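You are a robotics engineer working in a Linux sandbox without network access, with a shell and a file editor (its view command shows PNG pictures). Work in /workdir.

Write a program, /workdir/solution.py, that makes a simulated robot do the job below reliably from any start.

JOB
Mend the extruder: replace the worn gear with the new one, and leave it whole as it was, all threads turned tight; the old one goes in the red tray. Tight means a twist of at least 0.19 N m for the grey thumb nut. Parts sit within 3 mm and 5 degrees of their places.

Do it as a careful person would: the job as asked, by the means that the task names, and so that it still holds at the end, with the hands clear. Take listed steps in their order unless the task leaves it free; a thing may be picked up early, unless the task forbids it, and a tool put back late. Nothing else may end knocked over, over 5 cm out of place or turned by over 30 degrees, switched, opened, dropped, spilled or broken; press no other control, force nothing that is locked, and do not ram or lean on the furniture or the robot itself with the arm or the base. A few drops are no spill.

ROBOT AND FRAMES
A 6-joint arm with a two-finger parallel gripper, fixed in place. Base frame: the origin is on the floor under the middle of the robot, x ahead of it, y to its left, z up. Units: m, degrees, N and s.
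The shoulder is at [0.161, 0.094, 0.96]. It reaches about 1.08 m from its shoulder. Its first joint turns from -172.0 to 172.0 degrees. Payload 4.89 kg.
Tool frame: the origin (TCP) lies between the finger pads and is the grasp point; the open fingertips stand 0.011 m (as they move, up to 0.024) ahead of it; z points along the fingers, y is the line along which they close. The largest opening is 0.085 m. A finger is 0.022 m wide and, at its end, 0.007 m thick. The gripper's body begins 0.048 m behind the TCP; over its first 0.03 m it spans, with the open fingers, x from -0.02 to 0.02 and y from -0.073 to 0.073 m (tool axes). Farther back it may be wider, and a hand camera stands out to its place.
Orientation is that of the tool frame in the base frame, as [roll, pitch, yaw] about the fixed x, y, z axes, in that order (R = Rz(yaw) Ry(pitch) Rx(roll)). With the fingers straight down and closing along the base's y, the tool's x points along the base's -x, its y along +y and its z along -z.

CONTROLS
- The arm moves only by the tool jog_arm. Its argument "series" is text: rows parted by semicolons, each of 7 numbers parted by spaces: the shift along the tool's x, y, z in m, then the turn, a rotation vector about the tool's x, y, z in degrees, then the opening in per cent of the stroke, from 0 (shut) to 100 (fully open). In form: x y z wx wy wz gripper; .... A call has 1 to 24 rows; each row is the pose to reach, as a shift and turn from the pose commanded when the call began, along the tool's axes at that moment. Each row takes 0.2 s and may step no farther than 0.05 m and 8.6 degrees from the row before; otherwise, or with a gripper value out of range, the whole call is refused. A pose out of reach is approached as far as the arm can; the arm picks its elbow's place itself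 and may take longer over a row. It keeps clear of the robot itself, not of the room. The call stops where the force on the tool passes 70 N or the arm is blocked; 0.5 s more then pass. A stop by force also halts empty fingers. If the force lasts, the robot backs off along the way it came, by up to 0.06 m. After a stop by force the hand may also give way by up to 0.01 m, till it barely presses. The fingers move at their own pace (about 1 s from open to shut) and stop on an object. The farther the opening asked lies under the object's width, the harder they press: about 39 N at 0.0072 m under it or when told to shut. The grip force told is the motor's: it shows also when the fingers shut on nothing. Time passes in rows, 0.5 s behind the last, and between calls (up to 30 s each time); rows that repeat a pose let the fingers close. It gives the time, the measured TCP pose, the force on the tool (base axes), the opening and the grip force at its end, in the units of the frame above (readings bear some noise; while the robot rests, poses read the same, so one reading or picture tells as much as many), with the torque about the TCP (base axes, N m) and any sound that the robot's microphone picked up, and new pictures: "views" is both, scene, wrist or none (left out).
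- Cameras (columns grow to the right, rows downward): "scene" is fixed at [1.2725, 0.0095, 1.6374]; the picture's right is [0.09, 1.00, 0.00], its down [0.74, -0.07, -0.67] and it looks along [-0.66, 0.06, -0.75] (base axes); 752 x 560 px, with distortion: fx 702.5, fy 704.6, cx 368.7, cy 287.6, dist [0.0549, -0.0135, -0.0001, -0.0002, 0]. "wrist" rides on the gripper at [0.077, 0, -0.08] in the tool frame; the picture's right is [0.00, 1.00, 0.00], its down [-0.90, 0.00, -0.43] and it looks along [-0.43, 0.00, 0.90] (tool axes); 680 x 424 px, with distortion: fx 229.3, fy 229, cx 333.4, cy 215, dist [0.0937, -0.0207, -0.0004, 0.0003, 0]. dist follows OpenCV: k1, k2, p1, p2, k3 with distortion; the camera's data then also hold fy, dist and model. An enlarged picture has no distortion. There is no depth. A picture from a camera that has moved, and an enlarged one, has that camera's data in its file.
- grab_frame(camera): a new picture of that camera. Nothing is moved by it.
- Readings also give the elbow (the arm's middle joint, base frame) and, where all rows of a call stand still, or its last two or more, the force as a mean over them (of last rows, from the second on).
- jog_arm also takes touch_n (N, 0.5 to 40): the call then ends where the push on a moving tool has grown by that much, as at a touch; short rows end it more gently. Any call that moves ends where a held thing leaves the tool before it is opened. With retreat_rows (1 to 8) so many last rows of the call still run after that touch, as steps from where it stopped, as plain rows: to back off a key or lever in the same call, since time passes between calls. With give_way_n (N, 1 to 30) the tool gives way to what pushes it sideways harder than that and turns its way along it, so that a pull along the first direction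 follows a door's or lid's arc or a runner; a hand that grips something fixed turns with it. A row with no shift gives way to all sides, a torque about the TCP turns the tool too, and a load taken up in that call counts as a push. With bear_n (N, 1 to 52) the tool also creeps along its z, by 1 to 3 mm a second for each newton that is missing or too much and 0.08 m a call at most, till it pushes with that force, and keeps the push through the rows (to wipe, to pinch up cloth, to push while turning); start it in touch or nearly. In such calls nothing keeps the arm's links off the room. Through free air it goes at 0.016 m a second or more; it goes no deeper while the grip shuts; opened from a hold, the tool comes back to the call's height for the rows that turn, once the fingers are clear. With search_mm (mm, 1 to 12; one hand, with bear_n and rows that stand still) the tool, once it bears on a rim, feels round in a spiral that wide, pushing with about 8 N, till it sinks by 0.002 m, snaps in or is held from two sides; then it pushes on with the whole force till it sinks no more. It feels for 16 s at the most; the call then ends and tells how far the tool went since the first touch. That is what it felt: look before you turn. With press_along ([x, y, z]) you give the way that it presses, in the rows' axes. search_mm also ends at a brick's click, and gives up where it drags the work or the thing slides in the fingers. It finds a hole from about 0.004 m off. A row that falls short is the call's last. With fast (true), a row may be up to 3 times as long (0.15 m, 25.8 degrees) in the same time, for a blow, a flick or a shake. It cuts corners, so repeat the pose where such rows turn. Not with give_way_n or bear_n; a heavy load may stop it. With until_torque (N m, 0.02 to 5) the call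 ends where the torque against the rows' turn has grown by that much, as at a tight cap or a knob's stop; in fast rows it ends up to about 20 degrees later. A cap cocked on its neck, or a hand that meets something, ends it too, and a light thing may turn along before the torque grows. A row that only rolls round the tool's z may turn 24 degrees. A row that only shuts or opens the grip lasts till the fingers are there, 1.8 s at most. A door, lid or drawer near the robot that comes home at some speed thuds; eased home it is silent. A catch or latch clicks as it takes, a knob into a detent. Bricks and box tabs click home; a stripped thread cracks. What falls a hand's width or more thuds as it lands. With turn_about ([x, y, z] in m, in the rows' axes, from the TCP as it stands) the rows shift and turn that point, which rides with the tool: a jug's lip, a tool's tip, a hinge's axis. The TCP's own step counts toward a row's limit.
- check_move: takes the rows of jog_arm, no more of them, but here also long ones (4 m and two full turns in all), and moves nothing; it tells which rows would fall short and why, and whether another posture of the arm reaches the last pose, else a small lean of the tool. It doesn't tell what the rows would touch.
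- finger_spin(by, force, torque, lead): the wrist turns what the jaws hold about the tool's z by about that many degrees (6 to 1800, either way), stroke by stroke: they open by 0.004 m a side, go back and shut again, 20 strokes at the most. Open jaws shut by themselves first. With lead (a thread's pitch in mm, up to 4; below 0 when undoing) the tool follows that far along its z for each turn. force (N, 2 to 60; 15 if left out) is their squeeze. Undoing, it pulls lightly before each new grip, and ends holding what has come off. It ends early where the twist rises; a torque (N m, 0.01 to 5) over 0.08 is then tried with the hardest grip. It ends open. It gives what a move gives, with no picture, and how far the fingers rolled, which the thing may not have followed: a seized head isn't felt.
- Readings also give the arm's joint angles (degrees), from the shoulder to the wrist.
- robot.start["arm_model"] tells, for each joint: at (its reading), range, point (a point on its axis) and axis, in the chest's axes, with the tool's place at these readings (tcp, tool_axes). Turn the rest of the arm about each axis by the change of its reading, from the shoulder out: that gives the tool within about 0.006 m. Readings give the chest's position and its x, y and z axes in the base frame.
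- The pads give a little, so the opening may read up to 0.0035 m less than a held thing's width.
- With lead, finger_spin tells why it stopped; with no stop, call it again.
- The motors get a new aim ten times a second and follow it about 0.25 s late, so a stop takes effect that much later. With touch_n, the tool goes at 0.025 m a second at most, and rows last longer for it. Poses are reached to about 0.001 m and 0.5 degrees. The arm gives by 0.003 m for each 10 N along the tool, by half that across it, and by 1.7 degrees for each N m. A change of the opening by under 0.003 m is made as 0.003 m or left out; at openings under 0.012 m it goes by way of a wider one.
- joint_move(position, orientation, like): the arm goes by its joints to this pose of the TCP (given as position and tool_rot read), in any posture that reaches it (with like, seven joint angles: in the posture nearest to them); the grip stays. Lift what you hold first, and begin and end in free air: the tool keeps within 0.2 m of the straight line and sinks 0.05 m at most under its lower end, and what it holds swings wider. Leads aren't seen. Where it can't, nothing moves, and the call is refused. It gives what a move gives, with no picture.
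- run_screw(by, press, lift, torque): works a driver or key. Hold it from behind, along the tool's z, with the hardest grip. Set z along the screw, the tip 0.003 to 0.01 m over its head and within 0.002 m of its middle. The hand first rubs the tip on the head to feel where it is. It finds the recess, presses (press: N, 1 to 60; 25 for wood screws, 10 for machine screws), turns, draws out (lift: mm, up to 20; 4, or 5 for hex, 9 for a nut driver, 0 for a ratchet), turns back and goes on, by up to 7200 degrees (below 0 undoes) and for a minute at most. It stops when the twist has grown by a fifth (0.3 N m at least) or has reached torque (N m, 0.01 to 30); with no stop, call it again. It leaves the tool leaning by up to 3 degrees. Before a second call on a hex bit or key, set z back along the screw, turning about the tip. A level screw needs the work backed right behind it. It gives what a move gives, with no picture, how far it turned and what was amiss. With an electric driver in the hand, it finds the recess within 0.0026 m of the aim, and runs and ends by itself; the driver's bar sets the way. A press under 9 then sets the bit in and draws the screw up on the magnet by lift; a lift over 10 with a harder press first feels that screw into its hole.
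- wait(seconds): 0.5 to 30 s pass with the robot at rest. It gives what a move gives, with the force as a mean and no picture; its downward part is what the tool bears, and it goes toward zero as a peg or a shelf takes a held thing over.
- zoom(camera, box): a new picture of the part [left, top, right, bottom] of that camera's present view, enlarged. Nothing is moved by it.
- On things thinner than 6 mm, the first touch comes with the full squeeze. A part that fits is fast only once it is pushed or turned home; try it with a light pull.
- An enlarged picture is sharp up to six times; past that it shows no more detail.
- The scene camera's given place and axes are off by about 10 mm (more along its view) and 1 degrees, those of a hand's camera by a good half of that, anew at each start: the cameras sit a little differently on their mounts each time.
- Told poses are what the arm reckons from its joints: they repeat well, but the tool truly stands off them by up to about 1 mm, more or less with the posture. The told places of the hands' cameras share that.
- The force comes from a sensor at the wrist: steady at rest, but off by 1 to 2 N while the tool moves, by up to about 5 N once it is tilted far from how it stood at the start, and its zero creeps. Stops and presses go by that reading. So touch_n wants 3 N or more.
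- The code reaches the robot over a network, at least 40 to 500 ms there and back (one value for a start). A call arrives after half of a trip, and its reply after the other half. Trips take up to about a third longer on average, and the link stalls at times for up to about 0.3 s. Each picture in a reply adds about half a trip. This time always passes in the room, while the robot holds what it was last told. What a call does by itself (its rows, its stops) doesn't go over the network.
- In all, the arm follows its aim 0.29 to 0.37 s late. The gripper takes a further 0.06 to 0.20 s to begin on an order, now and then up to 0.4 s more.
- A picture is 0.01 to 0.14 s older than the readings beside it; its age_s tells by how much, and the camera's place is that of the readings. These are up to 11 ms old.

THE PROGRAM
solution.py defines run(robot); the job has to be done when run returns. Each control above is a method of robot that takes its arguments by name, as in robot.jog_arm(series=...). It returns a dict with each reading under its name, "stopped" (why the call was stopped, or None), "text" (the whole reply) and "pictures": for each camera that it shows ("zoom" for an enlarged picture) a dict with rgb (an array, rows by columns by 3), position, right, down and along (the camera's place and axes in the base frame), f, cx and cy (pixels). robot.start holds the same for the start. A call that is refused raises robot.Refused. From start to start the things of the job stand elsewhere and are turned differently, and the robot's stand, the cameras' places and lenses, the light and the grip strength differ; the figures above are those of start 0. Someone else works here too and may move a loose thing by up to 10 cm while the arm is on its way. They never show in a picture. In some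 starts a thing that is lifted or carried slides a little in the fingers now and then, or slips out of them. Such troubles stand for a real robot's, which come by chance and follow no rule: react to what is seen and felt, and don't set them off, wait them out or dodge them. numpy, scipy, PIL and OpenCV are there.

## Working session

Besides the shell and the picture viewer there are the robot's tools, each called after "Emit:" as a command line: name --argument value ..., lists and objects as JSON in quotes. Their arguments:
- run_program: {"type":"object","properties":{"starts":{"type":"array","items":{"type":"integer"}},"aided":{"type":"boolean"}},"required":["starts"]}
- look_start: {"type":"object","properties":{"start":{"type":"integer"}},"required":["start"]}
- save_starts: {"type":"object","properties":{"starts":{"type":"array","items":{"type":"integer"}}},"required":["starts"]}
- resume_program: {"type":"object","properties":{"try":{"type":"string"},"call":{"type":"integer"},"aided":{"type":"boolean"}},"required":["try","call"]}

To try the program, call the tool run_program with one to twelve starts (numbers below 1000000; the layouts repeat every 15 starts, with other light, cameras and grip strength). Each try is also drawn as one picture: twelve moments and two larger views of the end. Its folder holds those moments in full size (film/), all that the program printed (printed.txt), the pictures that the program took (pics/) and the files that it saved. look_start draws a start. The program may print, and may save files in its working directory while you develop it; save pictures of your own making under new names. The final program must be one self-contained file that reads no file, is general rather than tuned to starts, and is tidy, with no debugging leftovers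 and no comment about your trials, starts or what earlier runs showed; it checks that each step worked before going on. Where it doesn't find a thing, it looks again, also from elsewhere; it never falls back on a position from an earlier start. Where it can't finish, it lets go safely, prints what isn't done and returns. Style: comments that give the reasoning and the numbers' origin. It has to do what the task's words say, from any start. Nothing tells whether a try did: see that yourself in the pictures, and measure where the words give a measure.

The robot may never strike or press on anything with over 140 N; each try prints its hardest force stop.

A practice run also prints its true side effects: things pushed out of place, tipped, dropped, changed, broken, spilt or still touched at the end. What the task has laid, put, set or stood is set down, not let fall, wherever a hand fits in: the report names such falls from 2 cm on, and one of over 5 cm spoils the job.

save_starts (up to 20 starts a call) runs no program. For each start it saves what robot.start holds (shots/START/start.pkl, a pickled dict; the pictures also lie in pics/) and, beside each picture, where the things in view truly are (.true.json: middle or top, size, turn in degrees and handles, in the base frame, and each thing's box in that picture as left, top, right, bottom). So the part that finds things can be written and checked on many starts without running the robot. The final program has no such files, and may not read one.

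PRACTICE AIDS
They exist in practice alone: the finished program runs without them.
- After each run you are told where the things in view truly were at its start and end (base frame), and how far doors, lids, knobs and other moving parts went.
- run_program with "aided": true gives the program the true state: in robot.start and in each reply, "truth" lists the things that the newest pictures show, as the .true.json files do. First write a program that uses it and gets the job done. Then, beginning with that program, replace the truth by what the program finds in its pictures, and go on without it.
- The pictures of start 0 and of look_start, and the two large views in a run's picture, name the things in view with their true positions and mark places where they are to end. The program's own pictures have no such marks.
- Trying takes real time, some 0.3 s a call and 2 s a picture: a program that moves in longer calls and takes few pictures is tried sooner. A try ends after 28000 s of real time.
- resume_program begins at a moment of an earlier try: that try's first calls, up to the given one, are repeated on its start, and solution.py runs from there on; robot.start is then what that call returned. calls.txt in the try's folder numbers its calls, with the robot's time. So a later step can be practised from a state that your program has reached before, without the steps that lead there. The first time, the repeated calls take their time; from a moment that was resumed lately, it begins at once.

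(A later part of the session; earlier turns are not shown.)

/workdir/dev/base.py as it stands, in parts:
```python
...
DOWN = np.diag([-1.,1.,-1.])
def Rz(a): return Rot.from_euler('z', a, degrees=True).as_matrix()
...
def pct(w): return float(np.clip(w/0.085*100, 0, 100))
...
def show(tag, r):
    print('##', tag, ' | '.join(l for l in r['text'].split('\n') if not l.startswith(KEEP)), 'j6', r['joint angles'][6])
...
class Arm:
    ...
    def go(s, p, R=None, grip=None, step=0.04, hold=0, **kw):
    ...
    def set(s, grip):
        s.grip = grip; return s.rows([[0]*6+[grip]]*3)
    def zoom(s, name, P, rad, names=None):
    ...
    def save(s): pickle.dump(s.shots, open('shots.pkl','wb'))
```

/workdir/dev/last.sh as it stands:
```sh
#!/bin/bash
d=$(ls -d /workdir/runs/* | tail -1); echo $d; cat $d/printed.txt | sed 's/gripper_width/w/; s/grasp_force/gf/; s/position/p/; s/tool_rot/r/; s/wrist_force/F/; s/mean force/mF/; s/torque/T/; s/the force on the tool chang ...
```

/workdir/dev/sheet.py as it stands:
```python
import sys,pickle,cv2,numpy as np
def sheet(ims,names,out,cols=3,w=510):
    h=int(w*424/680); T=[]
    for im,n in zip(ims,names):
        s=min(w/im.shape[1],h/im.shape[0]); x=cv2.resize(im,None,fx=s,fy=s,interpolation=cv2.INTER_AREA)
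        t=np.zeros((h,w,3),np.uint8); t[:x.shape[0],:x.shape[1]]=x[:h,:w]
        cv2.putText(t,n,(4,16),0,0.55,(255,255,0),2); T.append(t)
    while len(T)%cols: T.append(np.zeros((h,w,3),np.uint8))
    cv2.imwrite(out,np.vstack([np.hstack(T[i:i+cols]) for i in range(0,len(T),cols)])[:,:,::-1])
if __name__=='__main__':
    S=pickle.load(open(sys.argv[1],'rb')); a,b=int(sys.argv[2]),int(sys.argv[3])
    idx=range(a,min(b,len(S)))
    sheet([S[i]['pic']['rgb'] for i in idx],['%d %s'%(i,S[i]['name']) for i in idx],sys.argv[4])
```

View /workdir/pics/a.png

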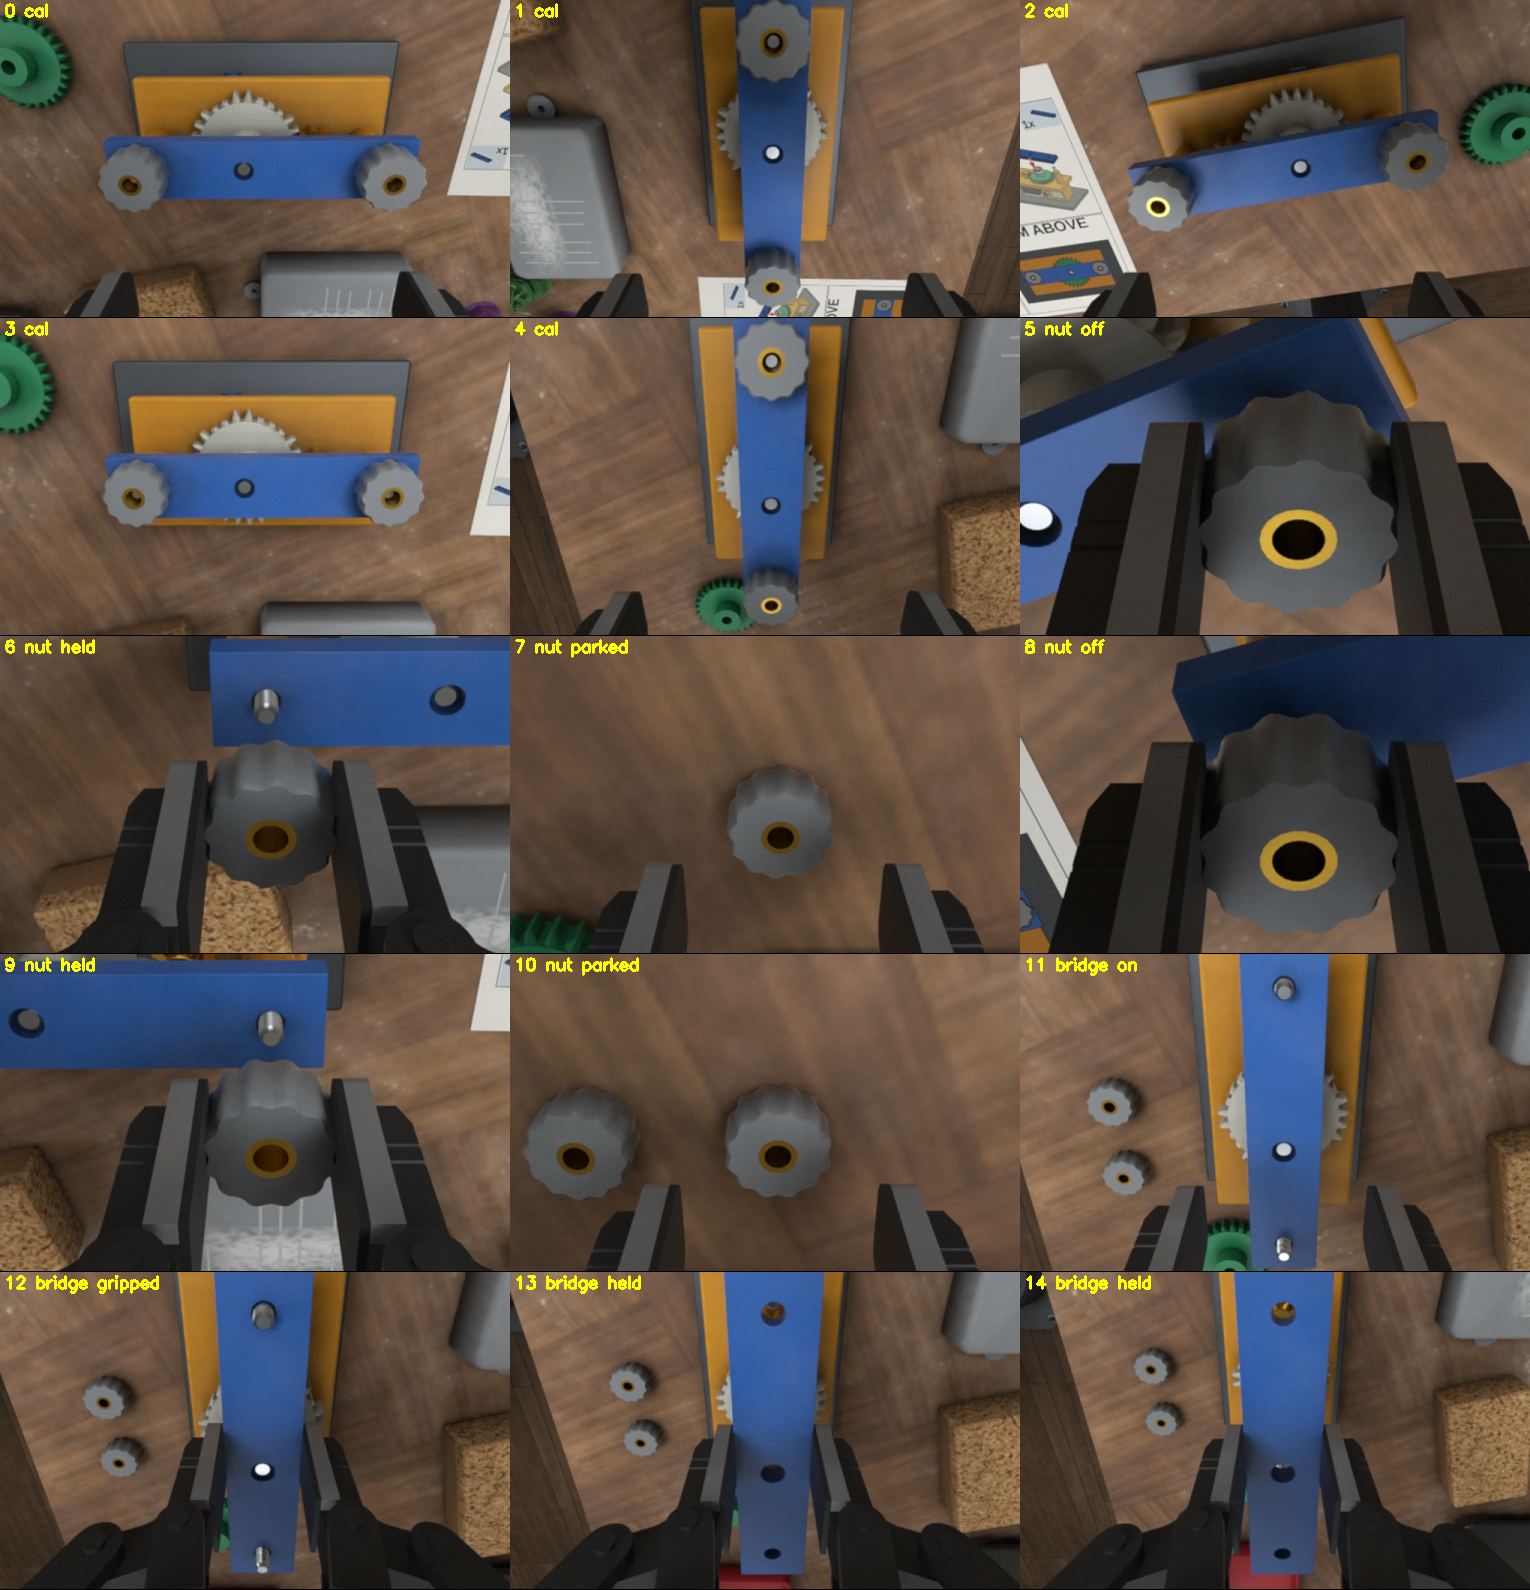

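View /workdir/pics/b.png

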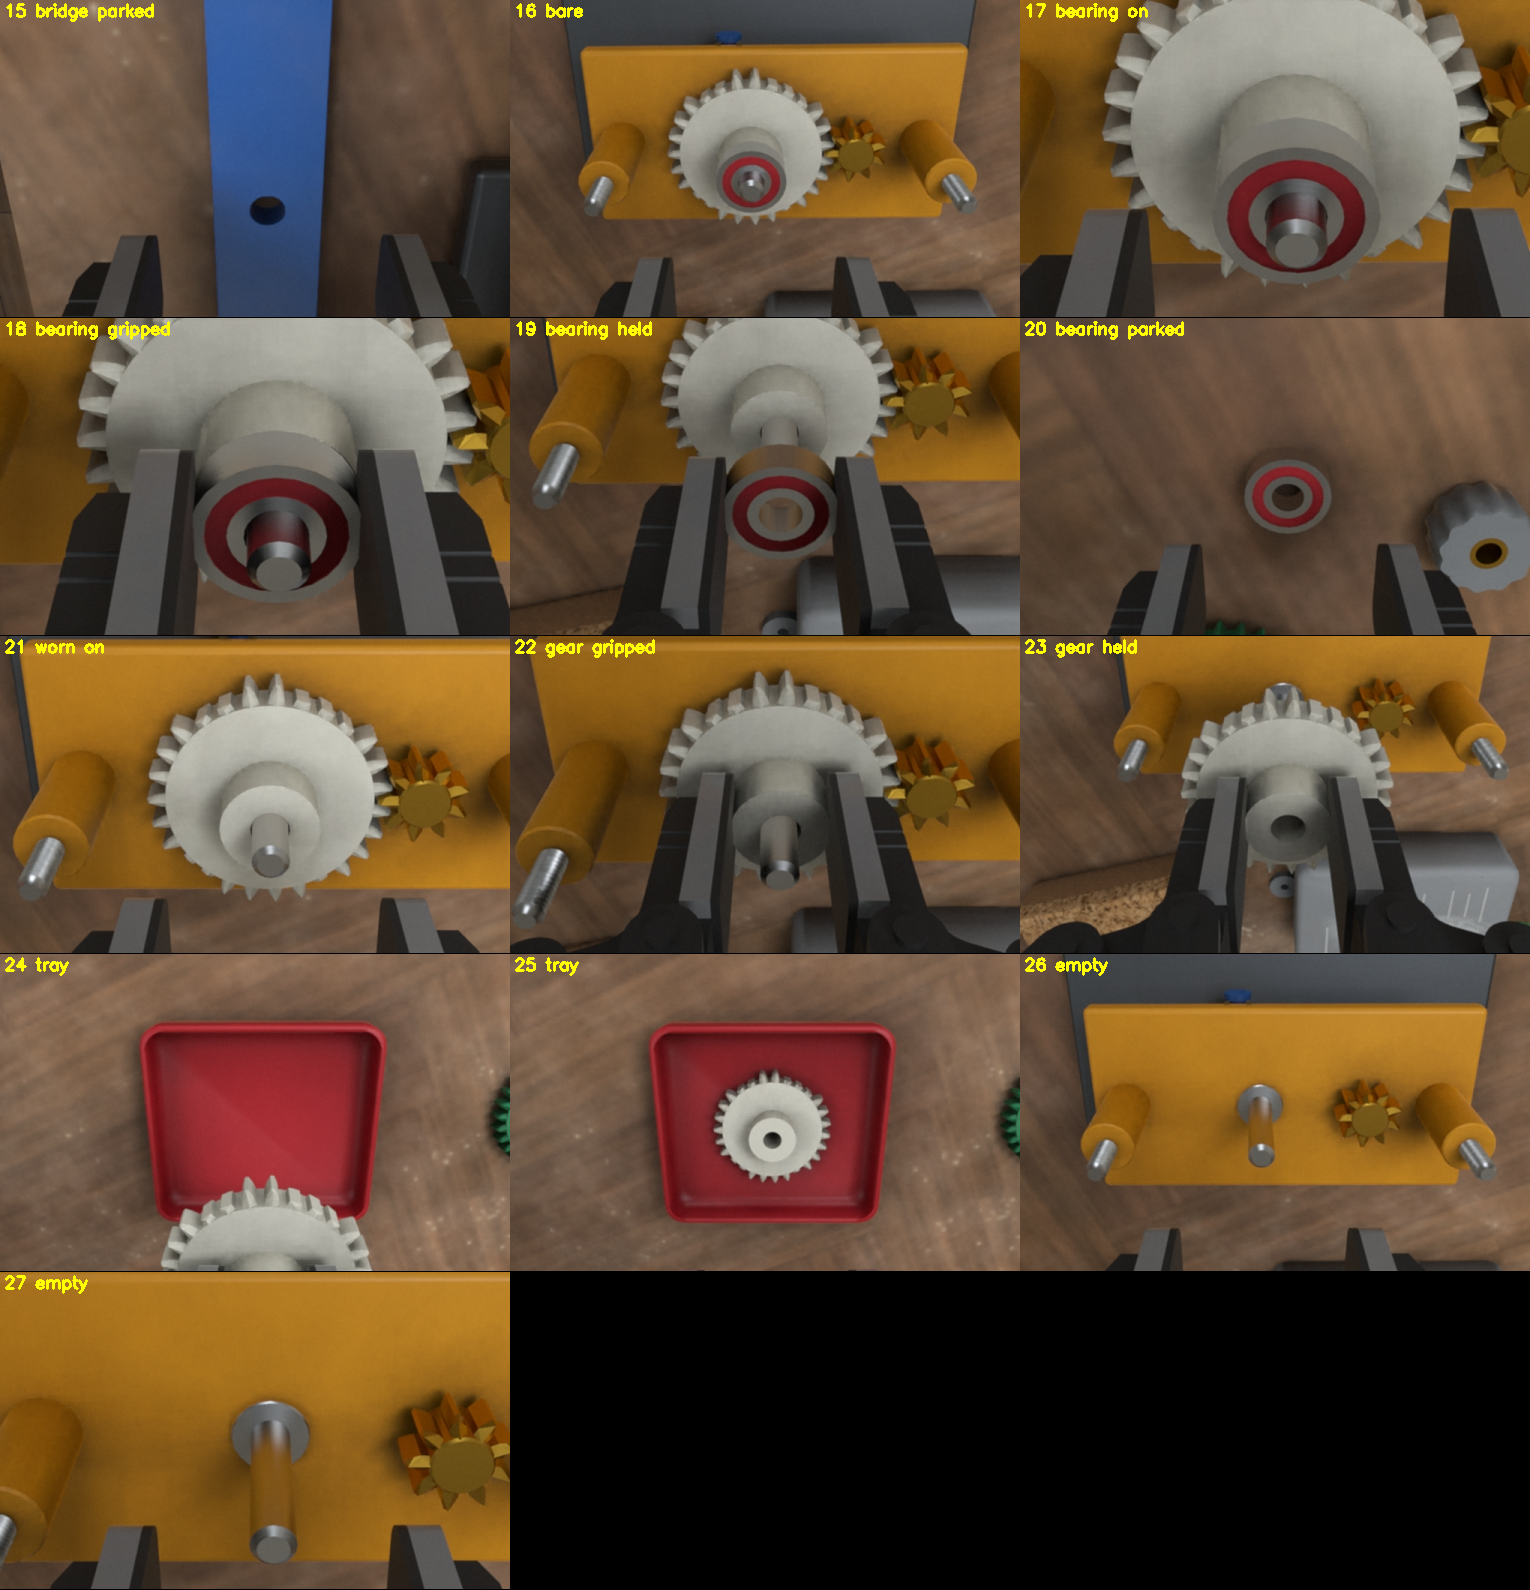

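```bash
cd /workdir; tail -2 runs/009_start0/calls.txt; cat > dev/e8.py <<'EOF'
def run(robot):
    a = Arm(robot, pct(0.036))
    E = np.array([0.82, 0.05]); G = np.array([0.8203,0.0418]); NG = np.array([0.785,-0.1])
    try:
        a.go([*NG,0.96], DOWN); a.go([*NG,0.89], DOWN); a.zoom('new', [*NG,0.82], 0.04)
        a.go([*NG,0.837], DOWN); show('grip', a.set(0)); a.zoom('new gripped', a.p-[0,0,0.015], 0.035, ['new'])
        a.go([*NG,0.95], DOWN); a.go([*G,0.95], DOWN)
        a.zoom('new held', a.p-[0,0,0.015], 0.035, ['new'])
        for yaw, off in ((0,(0,0)),(3,(0,0)),(6,(0,0)),(9,(0,0)),(12,(0,0)),(0,(0.001,0)),(0,(-0.0015,0)),(0,(0,0.0015)),(0,(0.002,0)),(0,(0,-0.0025))):
            R = Rz(yaw)@DOWN; q = G+off
            a.go([*q,0.937], R)
            print('--- yaw', yaw, 'off', off, np.round((a.p[:2]-G)*1000,2))
            r = a.go([*q,0.890], R, step=0.002, touch_n=6); show('down', r)
            a.zoom('down %d'%yaw, a.p-[0,0,0.025], 0.04, ['new','extruder'])
            a.go([*a.p[:2],0.937], R, step=0.004)
    finally:
        a.save()
EOF
cat dev/base.py dev/e8.py > solution.py
```

```text
167 327.2 s zoom
168 328.4 s jog_arm
```

Emit:
resume_program --try "009_start0" --call 168 --aided true

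```text
start 0: the program ran to its end; ended at 414 s after 49 calls; force stops 0; side effects: fd gear is still touched; picture: runs/010_start0/film.png
truly, at the start (base frame, m): new gear middle [0.785, -0.1, 0.811], turned -34.0 degrees; blue bridge middle [0.82, 0.05, 0.891], turned -90.0 degrees; grey thumb nut middle [0.82, 0.104, 0.902], turned -90.0 degrees; grey thumb nut middle [0.82, -0.004, 0.902], turned -90.0 degrees; worn gear middle [0.82, 0.042, 0.869], turned -90.0 degrees; tray top [0.79, -0.245, 0.804], turned -90.0 degrees
truly, at the end (base frame, m): new gear middle [0.821, 0.04, 0.911], turned -24.0 degrees; ball bearing middle [0.709, -0.08, 0.803], turned -90.0 degrees; blue bridge middle [0.72, 0.13, 0.804], turned -90.0 degrees; grey thumb nut middle [0.721, 0.02, 0.807], turned -135.0 degrees; grey thumb nut middle [0.721, -0.03, 0.807], turned -126.0 degrees; worn gear middle [0.791, -0.245, 0.815], turned -90.0 degrees; tray top [0.79, -0.245, 0.804], turned -90.0 degrees; extruder middle [0.82, 0.05, 0.851], turned -90.0 degrees; grey printed cover middle [0.975, 0.11, 0.815], turned -90.0 degrees; sanding block middle [0.99, -0.05, 0.815], turned -75.0 degrees; hex key middle [1.07, 0.09, 0.802], turned -85.0 degrees; purple misprint middle [1.01, 0.25, 0.818], turned -90.0 degrees; red tray middle [0.79, -0.245, 0.81], turned -90.0 degrees; extruder leaflet middle [0.781, 0.343, 0.8], turned -91.0 degrees; brass insert of the orange mount middle [1.14, 0.08, 0.824], slid to 0.0 (shut 0.0, open 0.01); orange printed mount middle [1.14, 0.08, 0.81], turned -90.0 degrees
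truly, parts that move: brass insert of the orange mount slides from 0 (shut) to 10 (open) mm: 0 at the start, 0 to 0 on the way, 0 at the end; kitchen scale tare button slides from 0 (shut) to 2 (open) mm: -0 at the start, -0 to -0 on the way, -0 at the end
 [0.0, 0.8, 0.8] | torque: [-0.12, -0.04, 0.02] | gripper_width: 0.0204 | grasp_force: 38.6 | stopped in row 7: the force on the tool changed by as much as was asked; the commanded pose now lies on the row's line, as far along as the tool got j6 -7.3
   T new gear [0.823, 0.042, 0.905] -24.0 0
   T extruder [0.82, 0.05, 0.851] -90.0 0
   T extruder leaflet [0.781, 0.343, 0.8] -91.0 0
--- yaw 0 off (-0.0015, 0) [-1.5  0.4]
## down clock: 389.2 | position: [0.8189, 0.042, 0.8947] | tool_rot: [179.9, 0.0, 179.8] | wrist_force: [0.6, 0.0, 1.8] | torque: [-0.04, -0.03, 0.02] | gripper_width: 0.0204 | grasp_force: 38.7 | stopped in row 24: the force on the tool changed by as much as was asked; the commanded pose now lies on the row's line, as far along as the tool got j6 -6.8
   T new gear [0.82, 0.042, 0.869] -25.0 0
   T extruder [0.82, 0.05, 0.851] -90.0 0
   T extruder leaflet [0.781, 0.343, 0.8] -91.0 0
--- yaw 0 off (0, 0.0015) [0.  1.8]
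## down clock: 399.6 | position: [0.82, 0.0426, 0.8947] | tool_rot: [-179.5, -0.3, -179.7] | wrist_force: [-0.8, -3.0, 2.1] | torque: [-0.08, 0.05, 0.06] | gripper_width: 0.0204 | grasp_force: 38.8 | stopped in row 24: the force on the tool changed by as much as was asked; the commanded pose now lies on the row's line, as far along as the tool got j6 -7.1
   T new gear [0.82, 0.042, 0.869] -24.0 1
   T extruder [0.82, 0.05, 0.851] -90.0 0
   T extruder leaflet [0.781, 0.343, 0.8] -91.0 0
--- yaw 0 off (0.002, 0) [1.5 0.6]
## down clock: 406.7 | position: [0.8219, 0.0424, 0.9304] | tool_rot: [179.8, 0.3, 179.8] | wrist_force: [0.0, -0.3, 1.3] | torque: [0.02, -0.04, 0.01] | gripper_width: 0.0204 | grasp_force: 38.3 | stopped in row 7: the force on the tool changed by as much as was asked; the commanded pose now lies on the row's line, as far along as the tool got j6 -6.8
   T new gear [0.823, 0.043, 0.905] -24.0 0
   T extruder [0.82, 0.05, 0.851] -90.0 0
   T extruder leaflet [0.781, 0.343, 0.8] -91.0 0
--- yaw 0 off (0, -0.0025) [ 0.5 -2.5]
## down clock: 411.8 | position: [0.8207, 0.04, 0.9302] | tool_rot: [179.7, -0.3, 179.8] | wrist_force: [-0.3, 0.1, 1.5] | torque: [-0.04, -0.08, 0.03] | gripper_width: 0.0204 | grasp_force: 38.6 | stopped in row 7: the force on the tool changed by as much as was asked; the commanded pose now lies on the row's line, as far along as the tool got j6 -7.0
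   T new gear [0.821, 0.04, 0.905] -24.0 1
   T extruder [0.82, 0.05, 0.851] -90.0 0
   T extruder leaflet [0.781, 0.343, 0.8] -91.0 0
```

```bash
cd /workdir; dev/last.sh | grep -v leaflet; d=$(ls -d /workdir/runs/* | tail -1); python3 dev/sheet.py $d/shots.pkl 0 15 pics/a.png
```

```text
/workdir/runs/010_start0
## grip clock: 335.9 | p: [0.7838, -0.1005, 0.8368] | r: [179.9, 0.0, 179.7] | F: [-0.3, 0.6, 1.3] | mF: [-0.53, 0.39, 1.13] | T: [-0.09, -0.07, 0.02] | w: 0.0216 | gf: 38.3 j6 -18.1
   T new gear [0.785, -0.1, 0.811] -34.0 0
   T new gear [0.821, 0.042, 0.924] -28.0 0
--- yaw 0 off (0, 0) [-0.5 -0.1]
## down clock: 347.9 | p: [0.8197, 0.0415, 0.8948] | r: [180.0, 0.0, 179.7] | F: [-0.3, 0.7, 1.7] | T: [-0.12, -0.03, 0.03] | w: 0.0204 | gf: 38.7 | stopped in row 24: TOUCH j6 -6.7
   T new gear [0.82, 0.041, 0.869] -25.0 0
   T extruder [0.82, 0.05, 0.851] -90.0 0
--- yaw 3 off (0, 0) [ 0.8 -0.5]
## down clock: 355.1 | p: [0.8204, 0.0414, 0.9289] | r: [179.9, -0.1, -177.2] | F: [-0.2, -0.4, 0.1] | T: [0.04, -0.02, 0.01] | w: 0.0204 | gf: 39.0 | stopped in row 8: TOUCH j6 -9.9
   T new gear [0.821, 0.042, 0.903] -22.0 0
   T extruder [0.82, 0.05, 0.851] -90.0 0
--- yaw 6 off (0, 0) [ 0.7 -0.2]
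## down clock: 360.6 | p: [0.8203, 0.0416, 0.9294] | r: [179.9, 0.0, -174.1] | F: [-0.7, 0.4, 0.6] | T: [-0.09, -0.05, 0.01] | w: 0.0204 | gf: 39.1 | stopped in row 8: TOUCH j6 -12.9
   T new gear [0.821, 0.042, 0.904] -19.0 0
   T extruder [0.82, 0.05, 0.851] -90.0 0
--- yaw 9 off (0, 0) [0.1 0.1]
## down clock: 368.1 | p: [0.8201, 0.0419, 0.9055] | r: [179.9, -0.1, -170.6] | F: [-0.5, 0.3, 1.6] | T: [-0.05, 0.04, 0.05] | w: 0.0204 | gf: 39.0 | stopped in row 18: TOUCH j6 -16.5
   T new gear [0.821, 0.042, 0.88] -15.0 0
   T extruder [0.82, 0.05, 0.851] -90.0 0
--- yaw 12 off (0, 0) [0.1 0.1]
## down clock: 374.4 | p: [0.8204, 0.042, 0.9294] | r: [-179.7, 0.1, -168.3] | F: [-0.4, 0.0, 0.8] | T: [-0.01, -0.02, 0.02] | w: 0.0204 | gf: 39.0 | stopped in row 7: TOUCH j6 -18.6
   T new gear [0.821, 0.042, 0.904] -13.0 0
   T extruder [0.82, 0.05, 0.851] -90.0 0
--- yaw 0 off (0.001, 0) [ 1.7 -0.2]
## down clock: 379.7 | p: [0.8219, 0.0416, 0.9305] | r: [179.9, 0.2, -179.7] | F: [0.0, 0.8, 0.8] | T: [-0.12, -0.04, 0.02] | w: 0.0204 | gf: 38.6 | stopped in row 7: TOUCH j6 -7.3
   T new gear [0.823, 0.042, 0.905] -24.0 0
   T extruder [0.82, 0.05, 0.851] -90.0 0
--- yaw 0 off (-0.0015, 0) [-1.5  0.4]
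## down clock: 389.2 | p: [0.8189, 0.042, 0.8947] | r: [179.9, 0.0, 179.8] | F: [0.6, 0.0, 1.8] | T: [-0.04, -0.03, 0.02] | w: 0.0204 | gf: 38.7 | stopped in row 24: TOUCH j6 -6.8
   T new gear [0.82, 0.042, 0.869] -25.0 0
   T extruder [0.82, 0.05, 0.851] -90.0 0
--- yaw 0 off (0, 0.0015) [0.  1.8]
## down clock: 399.6 | p: [0.82, 0.0426, 0.8947] | r: [-179.5, -0.3, -179.7] | F: [-0.8, -3.0, 2.1] | T: [-0.08, 0.05, 0.06] | w: 0.0204 | gf: 38.8 | stopped in row 24: TOUCH j6 -7.1
   T new gear [0.82, 0.042, 0.869] -24.0 1
   T extruder [0.82, 0.05, 0.851] -90.0 0
--- yaw 0 off (0.002, 0) [1.5 0.6]
## down clock: 406.7 | p: [0.8219, 0.0424, 0.9304] | r: [179.8, 0.3, 179.8] | F: [0.0, -0.3, 1.3] | T: [0.02, -0.04, 0.01] | w: 0.0204 | gf: 38.3 | stopped in row 7: TOUCH j6 -6.8
   T new gear [0.823, 0.043, 0.905] -24.0 0
   T extruder [0.82, 0.05, 0.851] -90.0 0
--- yaw 0 off (0, -0.0025) [ 0.5 -2.5]
## down clock: 411.8 | p: [0.8207, 0.04, 0.9302] | r: [179.7, -0.3, 179.8] | F: [-0.3, 0.1, 1.5] | T: [-0.04, -0.08, 0.03] | w: 0.0204 | gf: 38.6 | stopped in row 7: TOUCH j6 -7.0
   T new gear [0.821, 0.04, 0.905] -24.0 1
   T extruder [0.82, 0.05, 0.851] -90.0 0
```

View /workdir/pics/a.png

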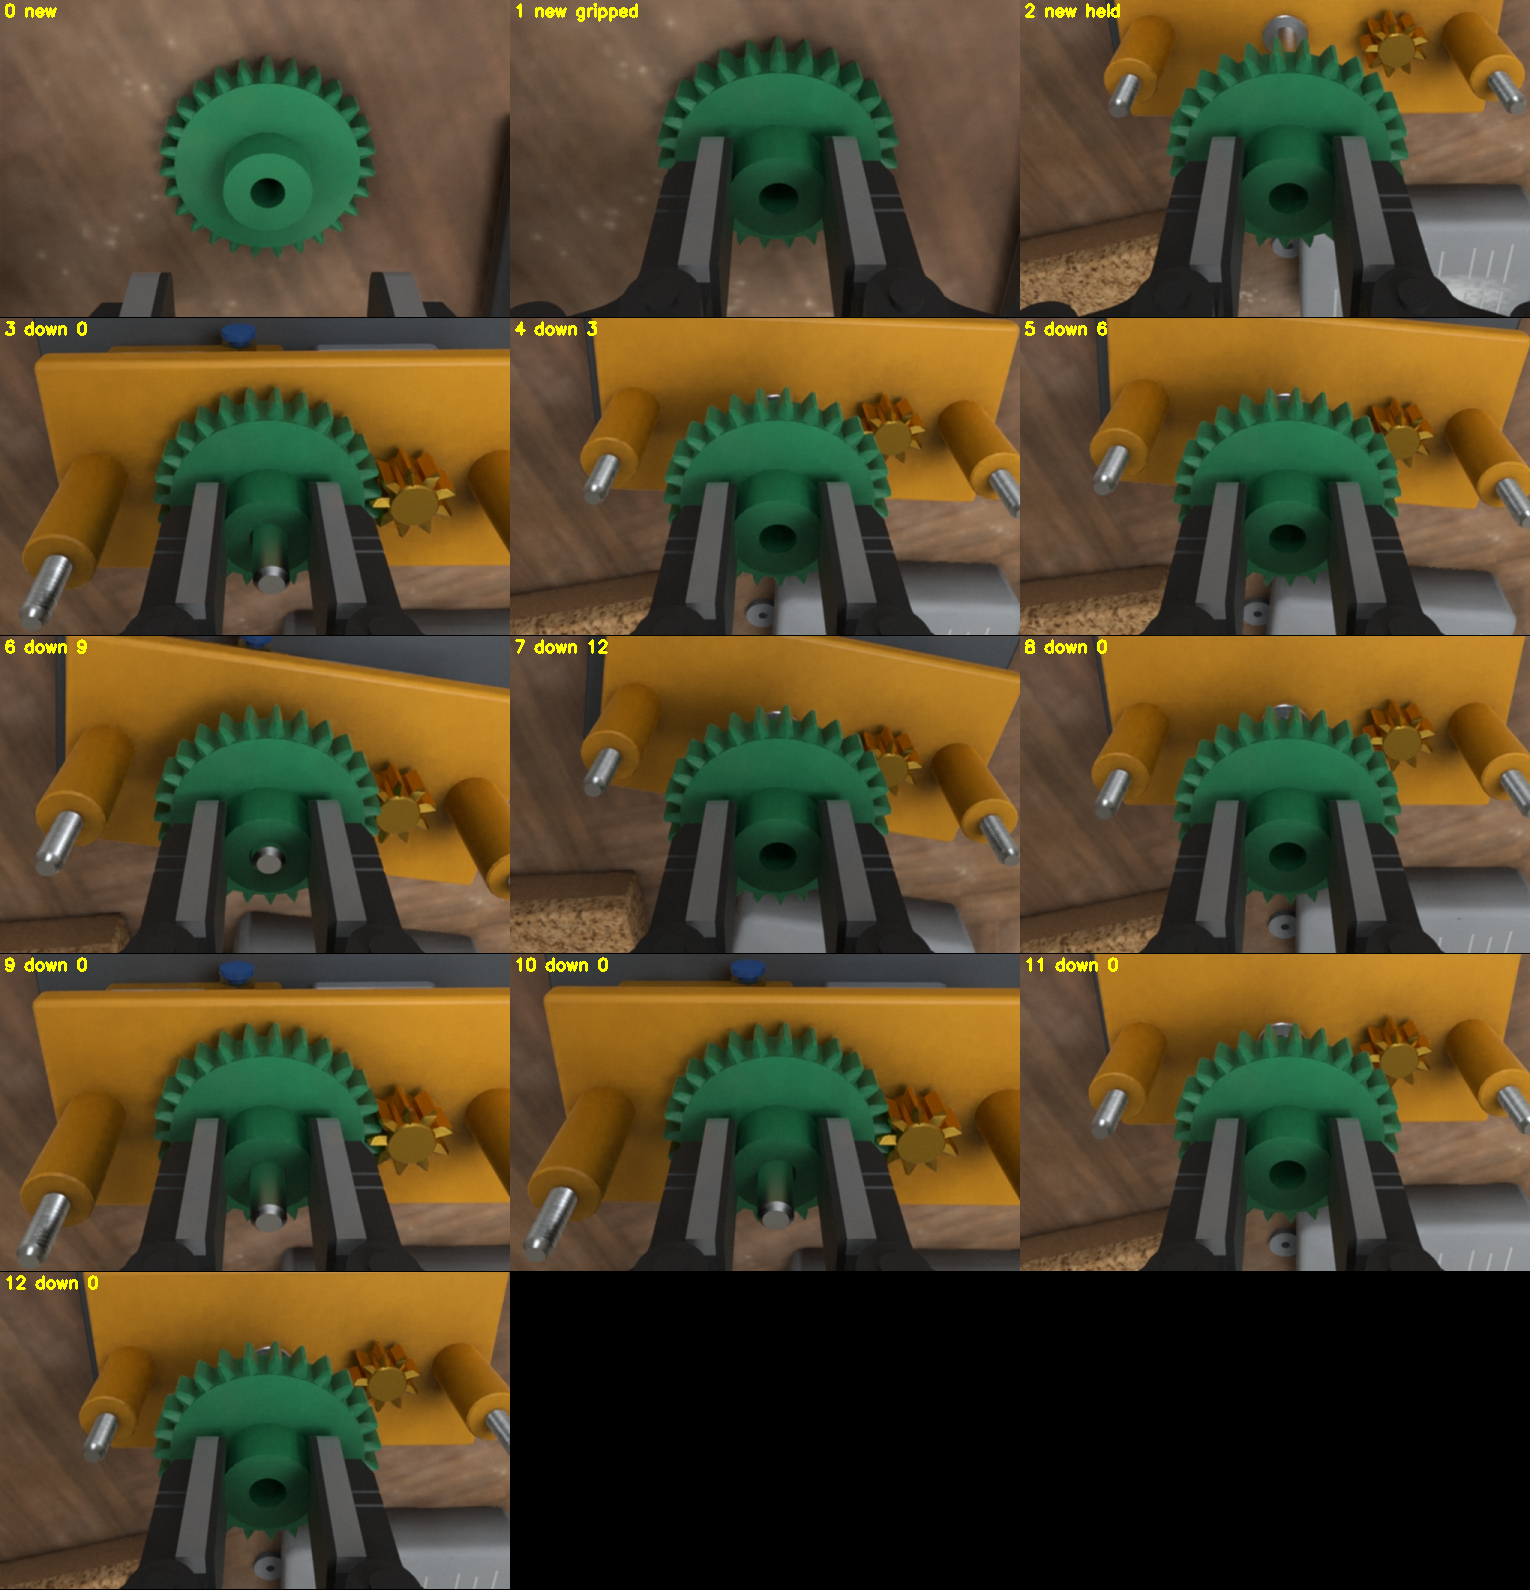

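```bash
cd /workdir; python3 - <<'EOF'
import pickle,numpy as np
from scipy.spatial.transform import Rotation as Rot
for s in range(20):
    d=pickle.load(open(f'shots/{s}/start.pkl','rb')); c=d['pictures']['wrist']
    R=Rot.from_euler('xyz',d['tool_rot'],degrees=True).as_matrix()
    print(s,np.round(R.T@(c['position']-d['position']),4),np.round(R.T@c['along'],3),c['f'],c['fy'],c['cx'],c['cy'],c['dist'],c['rgb'].shape,d['pictures']['scene']['rgb'].shape)
EOF
python3 - <<'EOF'
import pickle,cv2,numpy as np,sys
sys.path.insert(0,'/workdir/dev')
from sheet import sheet
ims=[pickle.load(open(f'/workdir/shots/{s}/start.pkl','rb'))['pictures']['wrist']['rgb'] for s in range(20)]
sheet(ims,[str(i) for i in range(20)],'/workdir/pics/a.png',cols=4,w=390)
EOF
```

```text
0 [ 0.0772  0.0006 -0.0799] [-0.431 -0.     0.903] 229.3 229.0 333.4 215.0 [ 0.0937 -0.0207 -0.0004  0.0003  0.    ] (424, 680, 3) (560, 752, 3)
1 [ 0.0769  0.     -0.08  ] [-0.431  0.001  0.902] 229.3 229.0 333.4 215.0 [ 0.0937 -0.0207 -0.0004  0.0003  0.    ] (424, 680, 3) (560, 752, 3)
2 [ 0.0765  0.0002 -0.0797] [-0.429 -0.     0.903] 229.3 229.0 333.4 215.0 [ 0.0937 -0.0207 -0.0004  0.0003  0.    ] (424, 680, 3) (560, 752, 3)
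3 [ 0.077  -0.0004 -0.0799] [-0.43   0.     0.903] 229.3 229.0 333.4 215.0 [ 0.0937 -0.0207 -0.0004  0.0003  0.    ] (424, 680, 3) (560, 752, 3)
4 [ 0.0768  0.0008 -0.0799] [-0.43  -0.001  0.903] 229.3 229.0 333.4 215.0 [ 0.0937 -0.0207 -0.0004  0.0003  0.    ] (424, 680, 3) (560, 752, 3)
5 [ 0.0773  0.     -0.0797] [-0.431 -0.001  0.902] 229.3 229.0 333.4 215.0 [ 0.0937 -0.0207 -0.0004  0.0003  0.    ] (424, 680, 3) (560, 752, 3)
6 [ 0.0765 -0.0001 -0.0797] [-0.43   0.     0.903] 229.3 229.0 333.4 215.0 [ 0.0937 -0.0207 -0.0004  0.0003  0.    ] (424, 680, 3) (560, 752, 3)
7 [ 0.0771 -0.0004 -0.08  ] [-0.431  0.     0.902] 229.3 229.0 333.4 215.0 [ 0.0937 -0.0207 -0.0004  0.0003  0.    ] (424, 680, 3) (560, 752, 3)
8 [ 0.0776  0.0001 -0.0798] [-0.43  -0.001  0.903] 229.3 229.0 333.4 215.0 [ 0.0937 -0.0207 -0.0004  0.0003  0.    ] (424, 680, 3) (560, 752, 3)
9 [ 0.0767  0.0004 -0.0798] [-0.431  0.     0.902] 229.3 229.0 333.4 215.0 [ 0.0937 -0.0207 -0.0004  0.0003  0.    ] (424, 680, 3) (560, 752, 3)
10 [ 0.0769 -0.0005 -0.0797] [-0.43  -0.001  0.903] 229.3 229.0 333.4 215.0 [ 0.0937 -0.0207 -0.0004  0.0003  0.    ] (424, 680, 3) (560, 752, 3)
11 [ 0.0759  0.0005 -0.0782] [-0.43   0.001  0.903] 229.3 229.0 333.4 215.0 [ 0.0937 -0.0207 -0.0004  0.0003  0.    ] (424, 680, 3) (560, 752, 3)
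12 [ 0.0774  0.0002 -0.0798] [-0.43   0.001  0.903] 229.3 229.0 333.4 215.0 [ 0.0937 -0.0207 -0.0004  0.0003  0.    ] (424, 680, 3) (560, 752, 3)
13 [ 0.077   0.0005 -0.0798] [-0.43   0.     0.903] 229.3 229.0 333.4 215.0 [ 0.0937 -0.0207 -0.0004  0.0003  0.    ] (424, 680, 3) (560, 752, 3)
14 [ 0.0766 -0.0003 -0.0797] [-0.431 -0.002  0.902] 229.3 229.0 333.4 215.0 [ 0.0937 -0.0207 -0.0004  0.0003  0.    ] (424, 680, 3) (560, 752, 3)
15 [ 0.0769  0.0005 -0.0799] [-0.431  0.002  0.902] 229.3 229.0 333.4 215.0 [ 0.0937 -0.0207 -0.0004  0.0003  0.    ] (424, 680, 3) (560, 752, 3)
16 [ 0.0776 -0.0005 -0.08  ] [-0.431  0.     0.902] 229.3 229.0 333.4 215.0 [ 0.0937 -0.0207 -0.0004  0.0003  0.    ] (424, 680, 3) (560, 752, 3)
17 [ 0.0767 -0.0003 -0.0797] [-0.43  -0.001  0.903] 229.3 229.0 333.4 215.0 [ 0.0937 -0.0207 -0.0004  0.0003  0.    ] (424, 680, 3) (560, 752, 3)
18 [ 0.0774 -0.0001 -0.0798] [-0.431  0.002  0.902] 229.3 229.0 333.4 215.0 [ 0.0937 -0.0207 -0.0004  0.0003  0.    ] (424, 680, 3) (560, 752, 3)
19 [ 0.0767  0.0003 -0.0799] [-0.43  -0.     0.903] 229.3 229.0 333.4 215.0 [ 0.0937 -0.0207 -0.0004  0.0003  0.    ] (424, 680, 3) (560, 752, 3)
```

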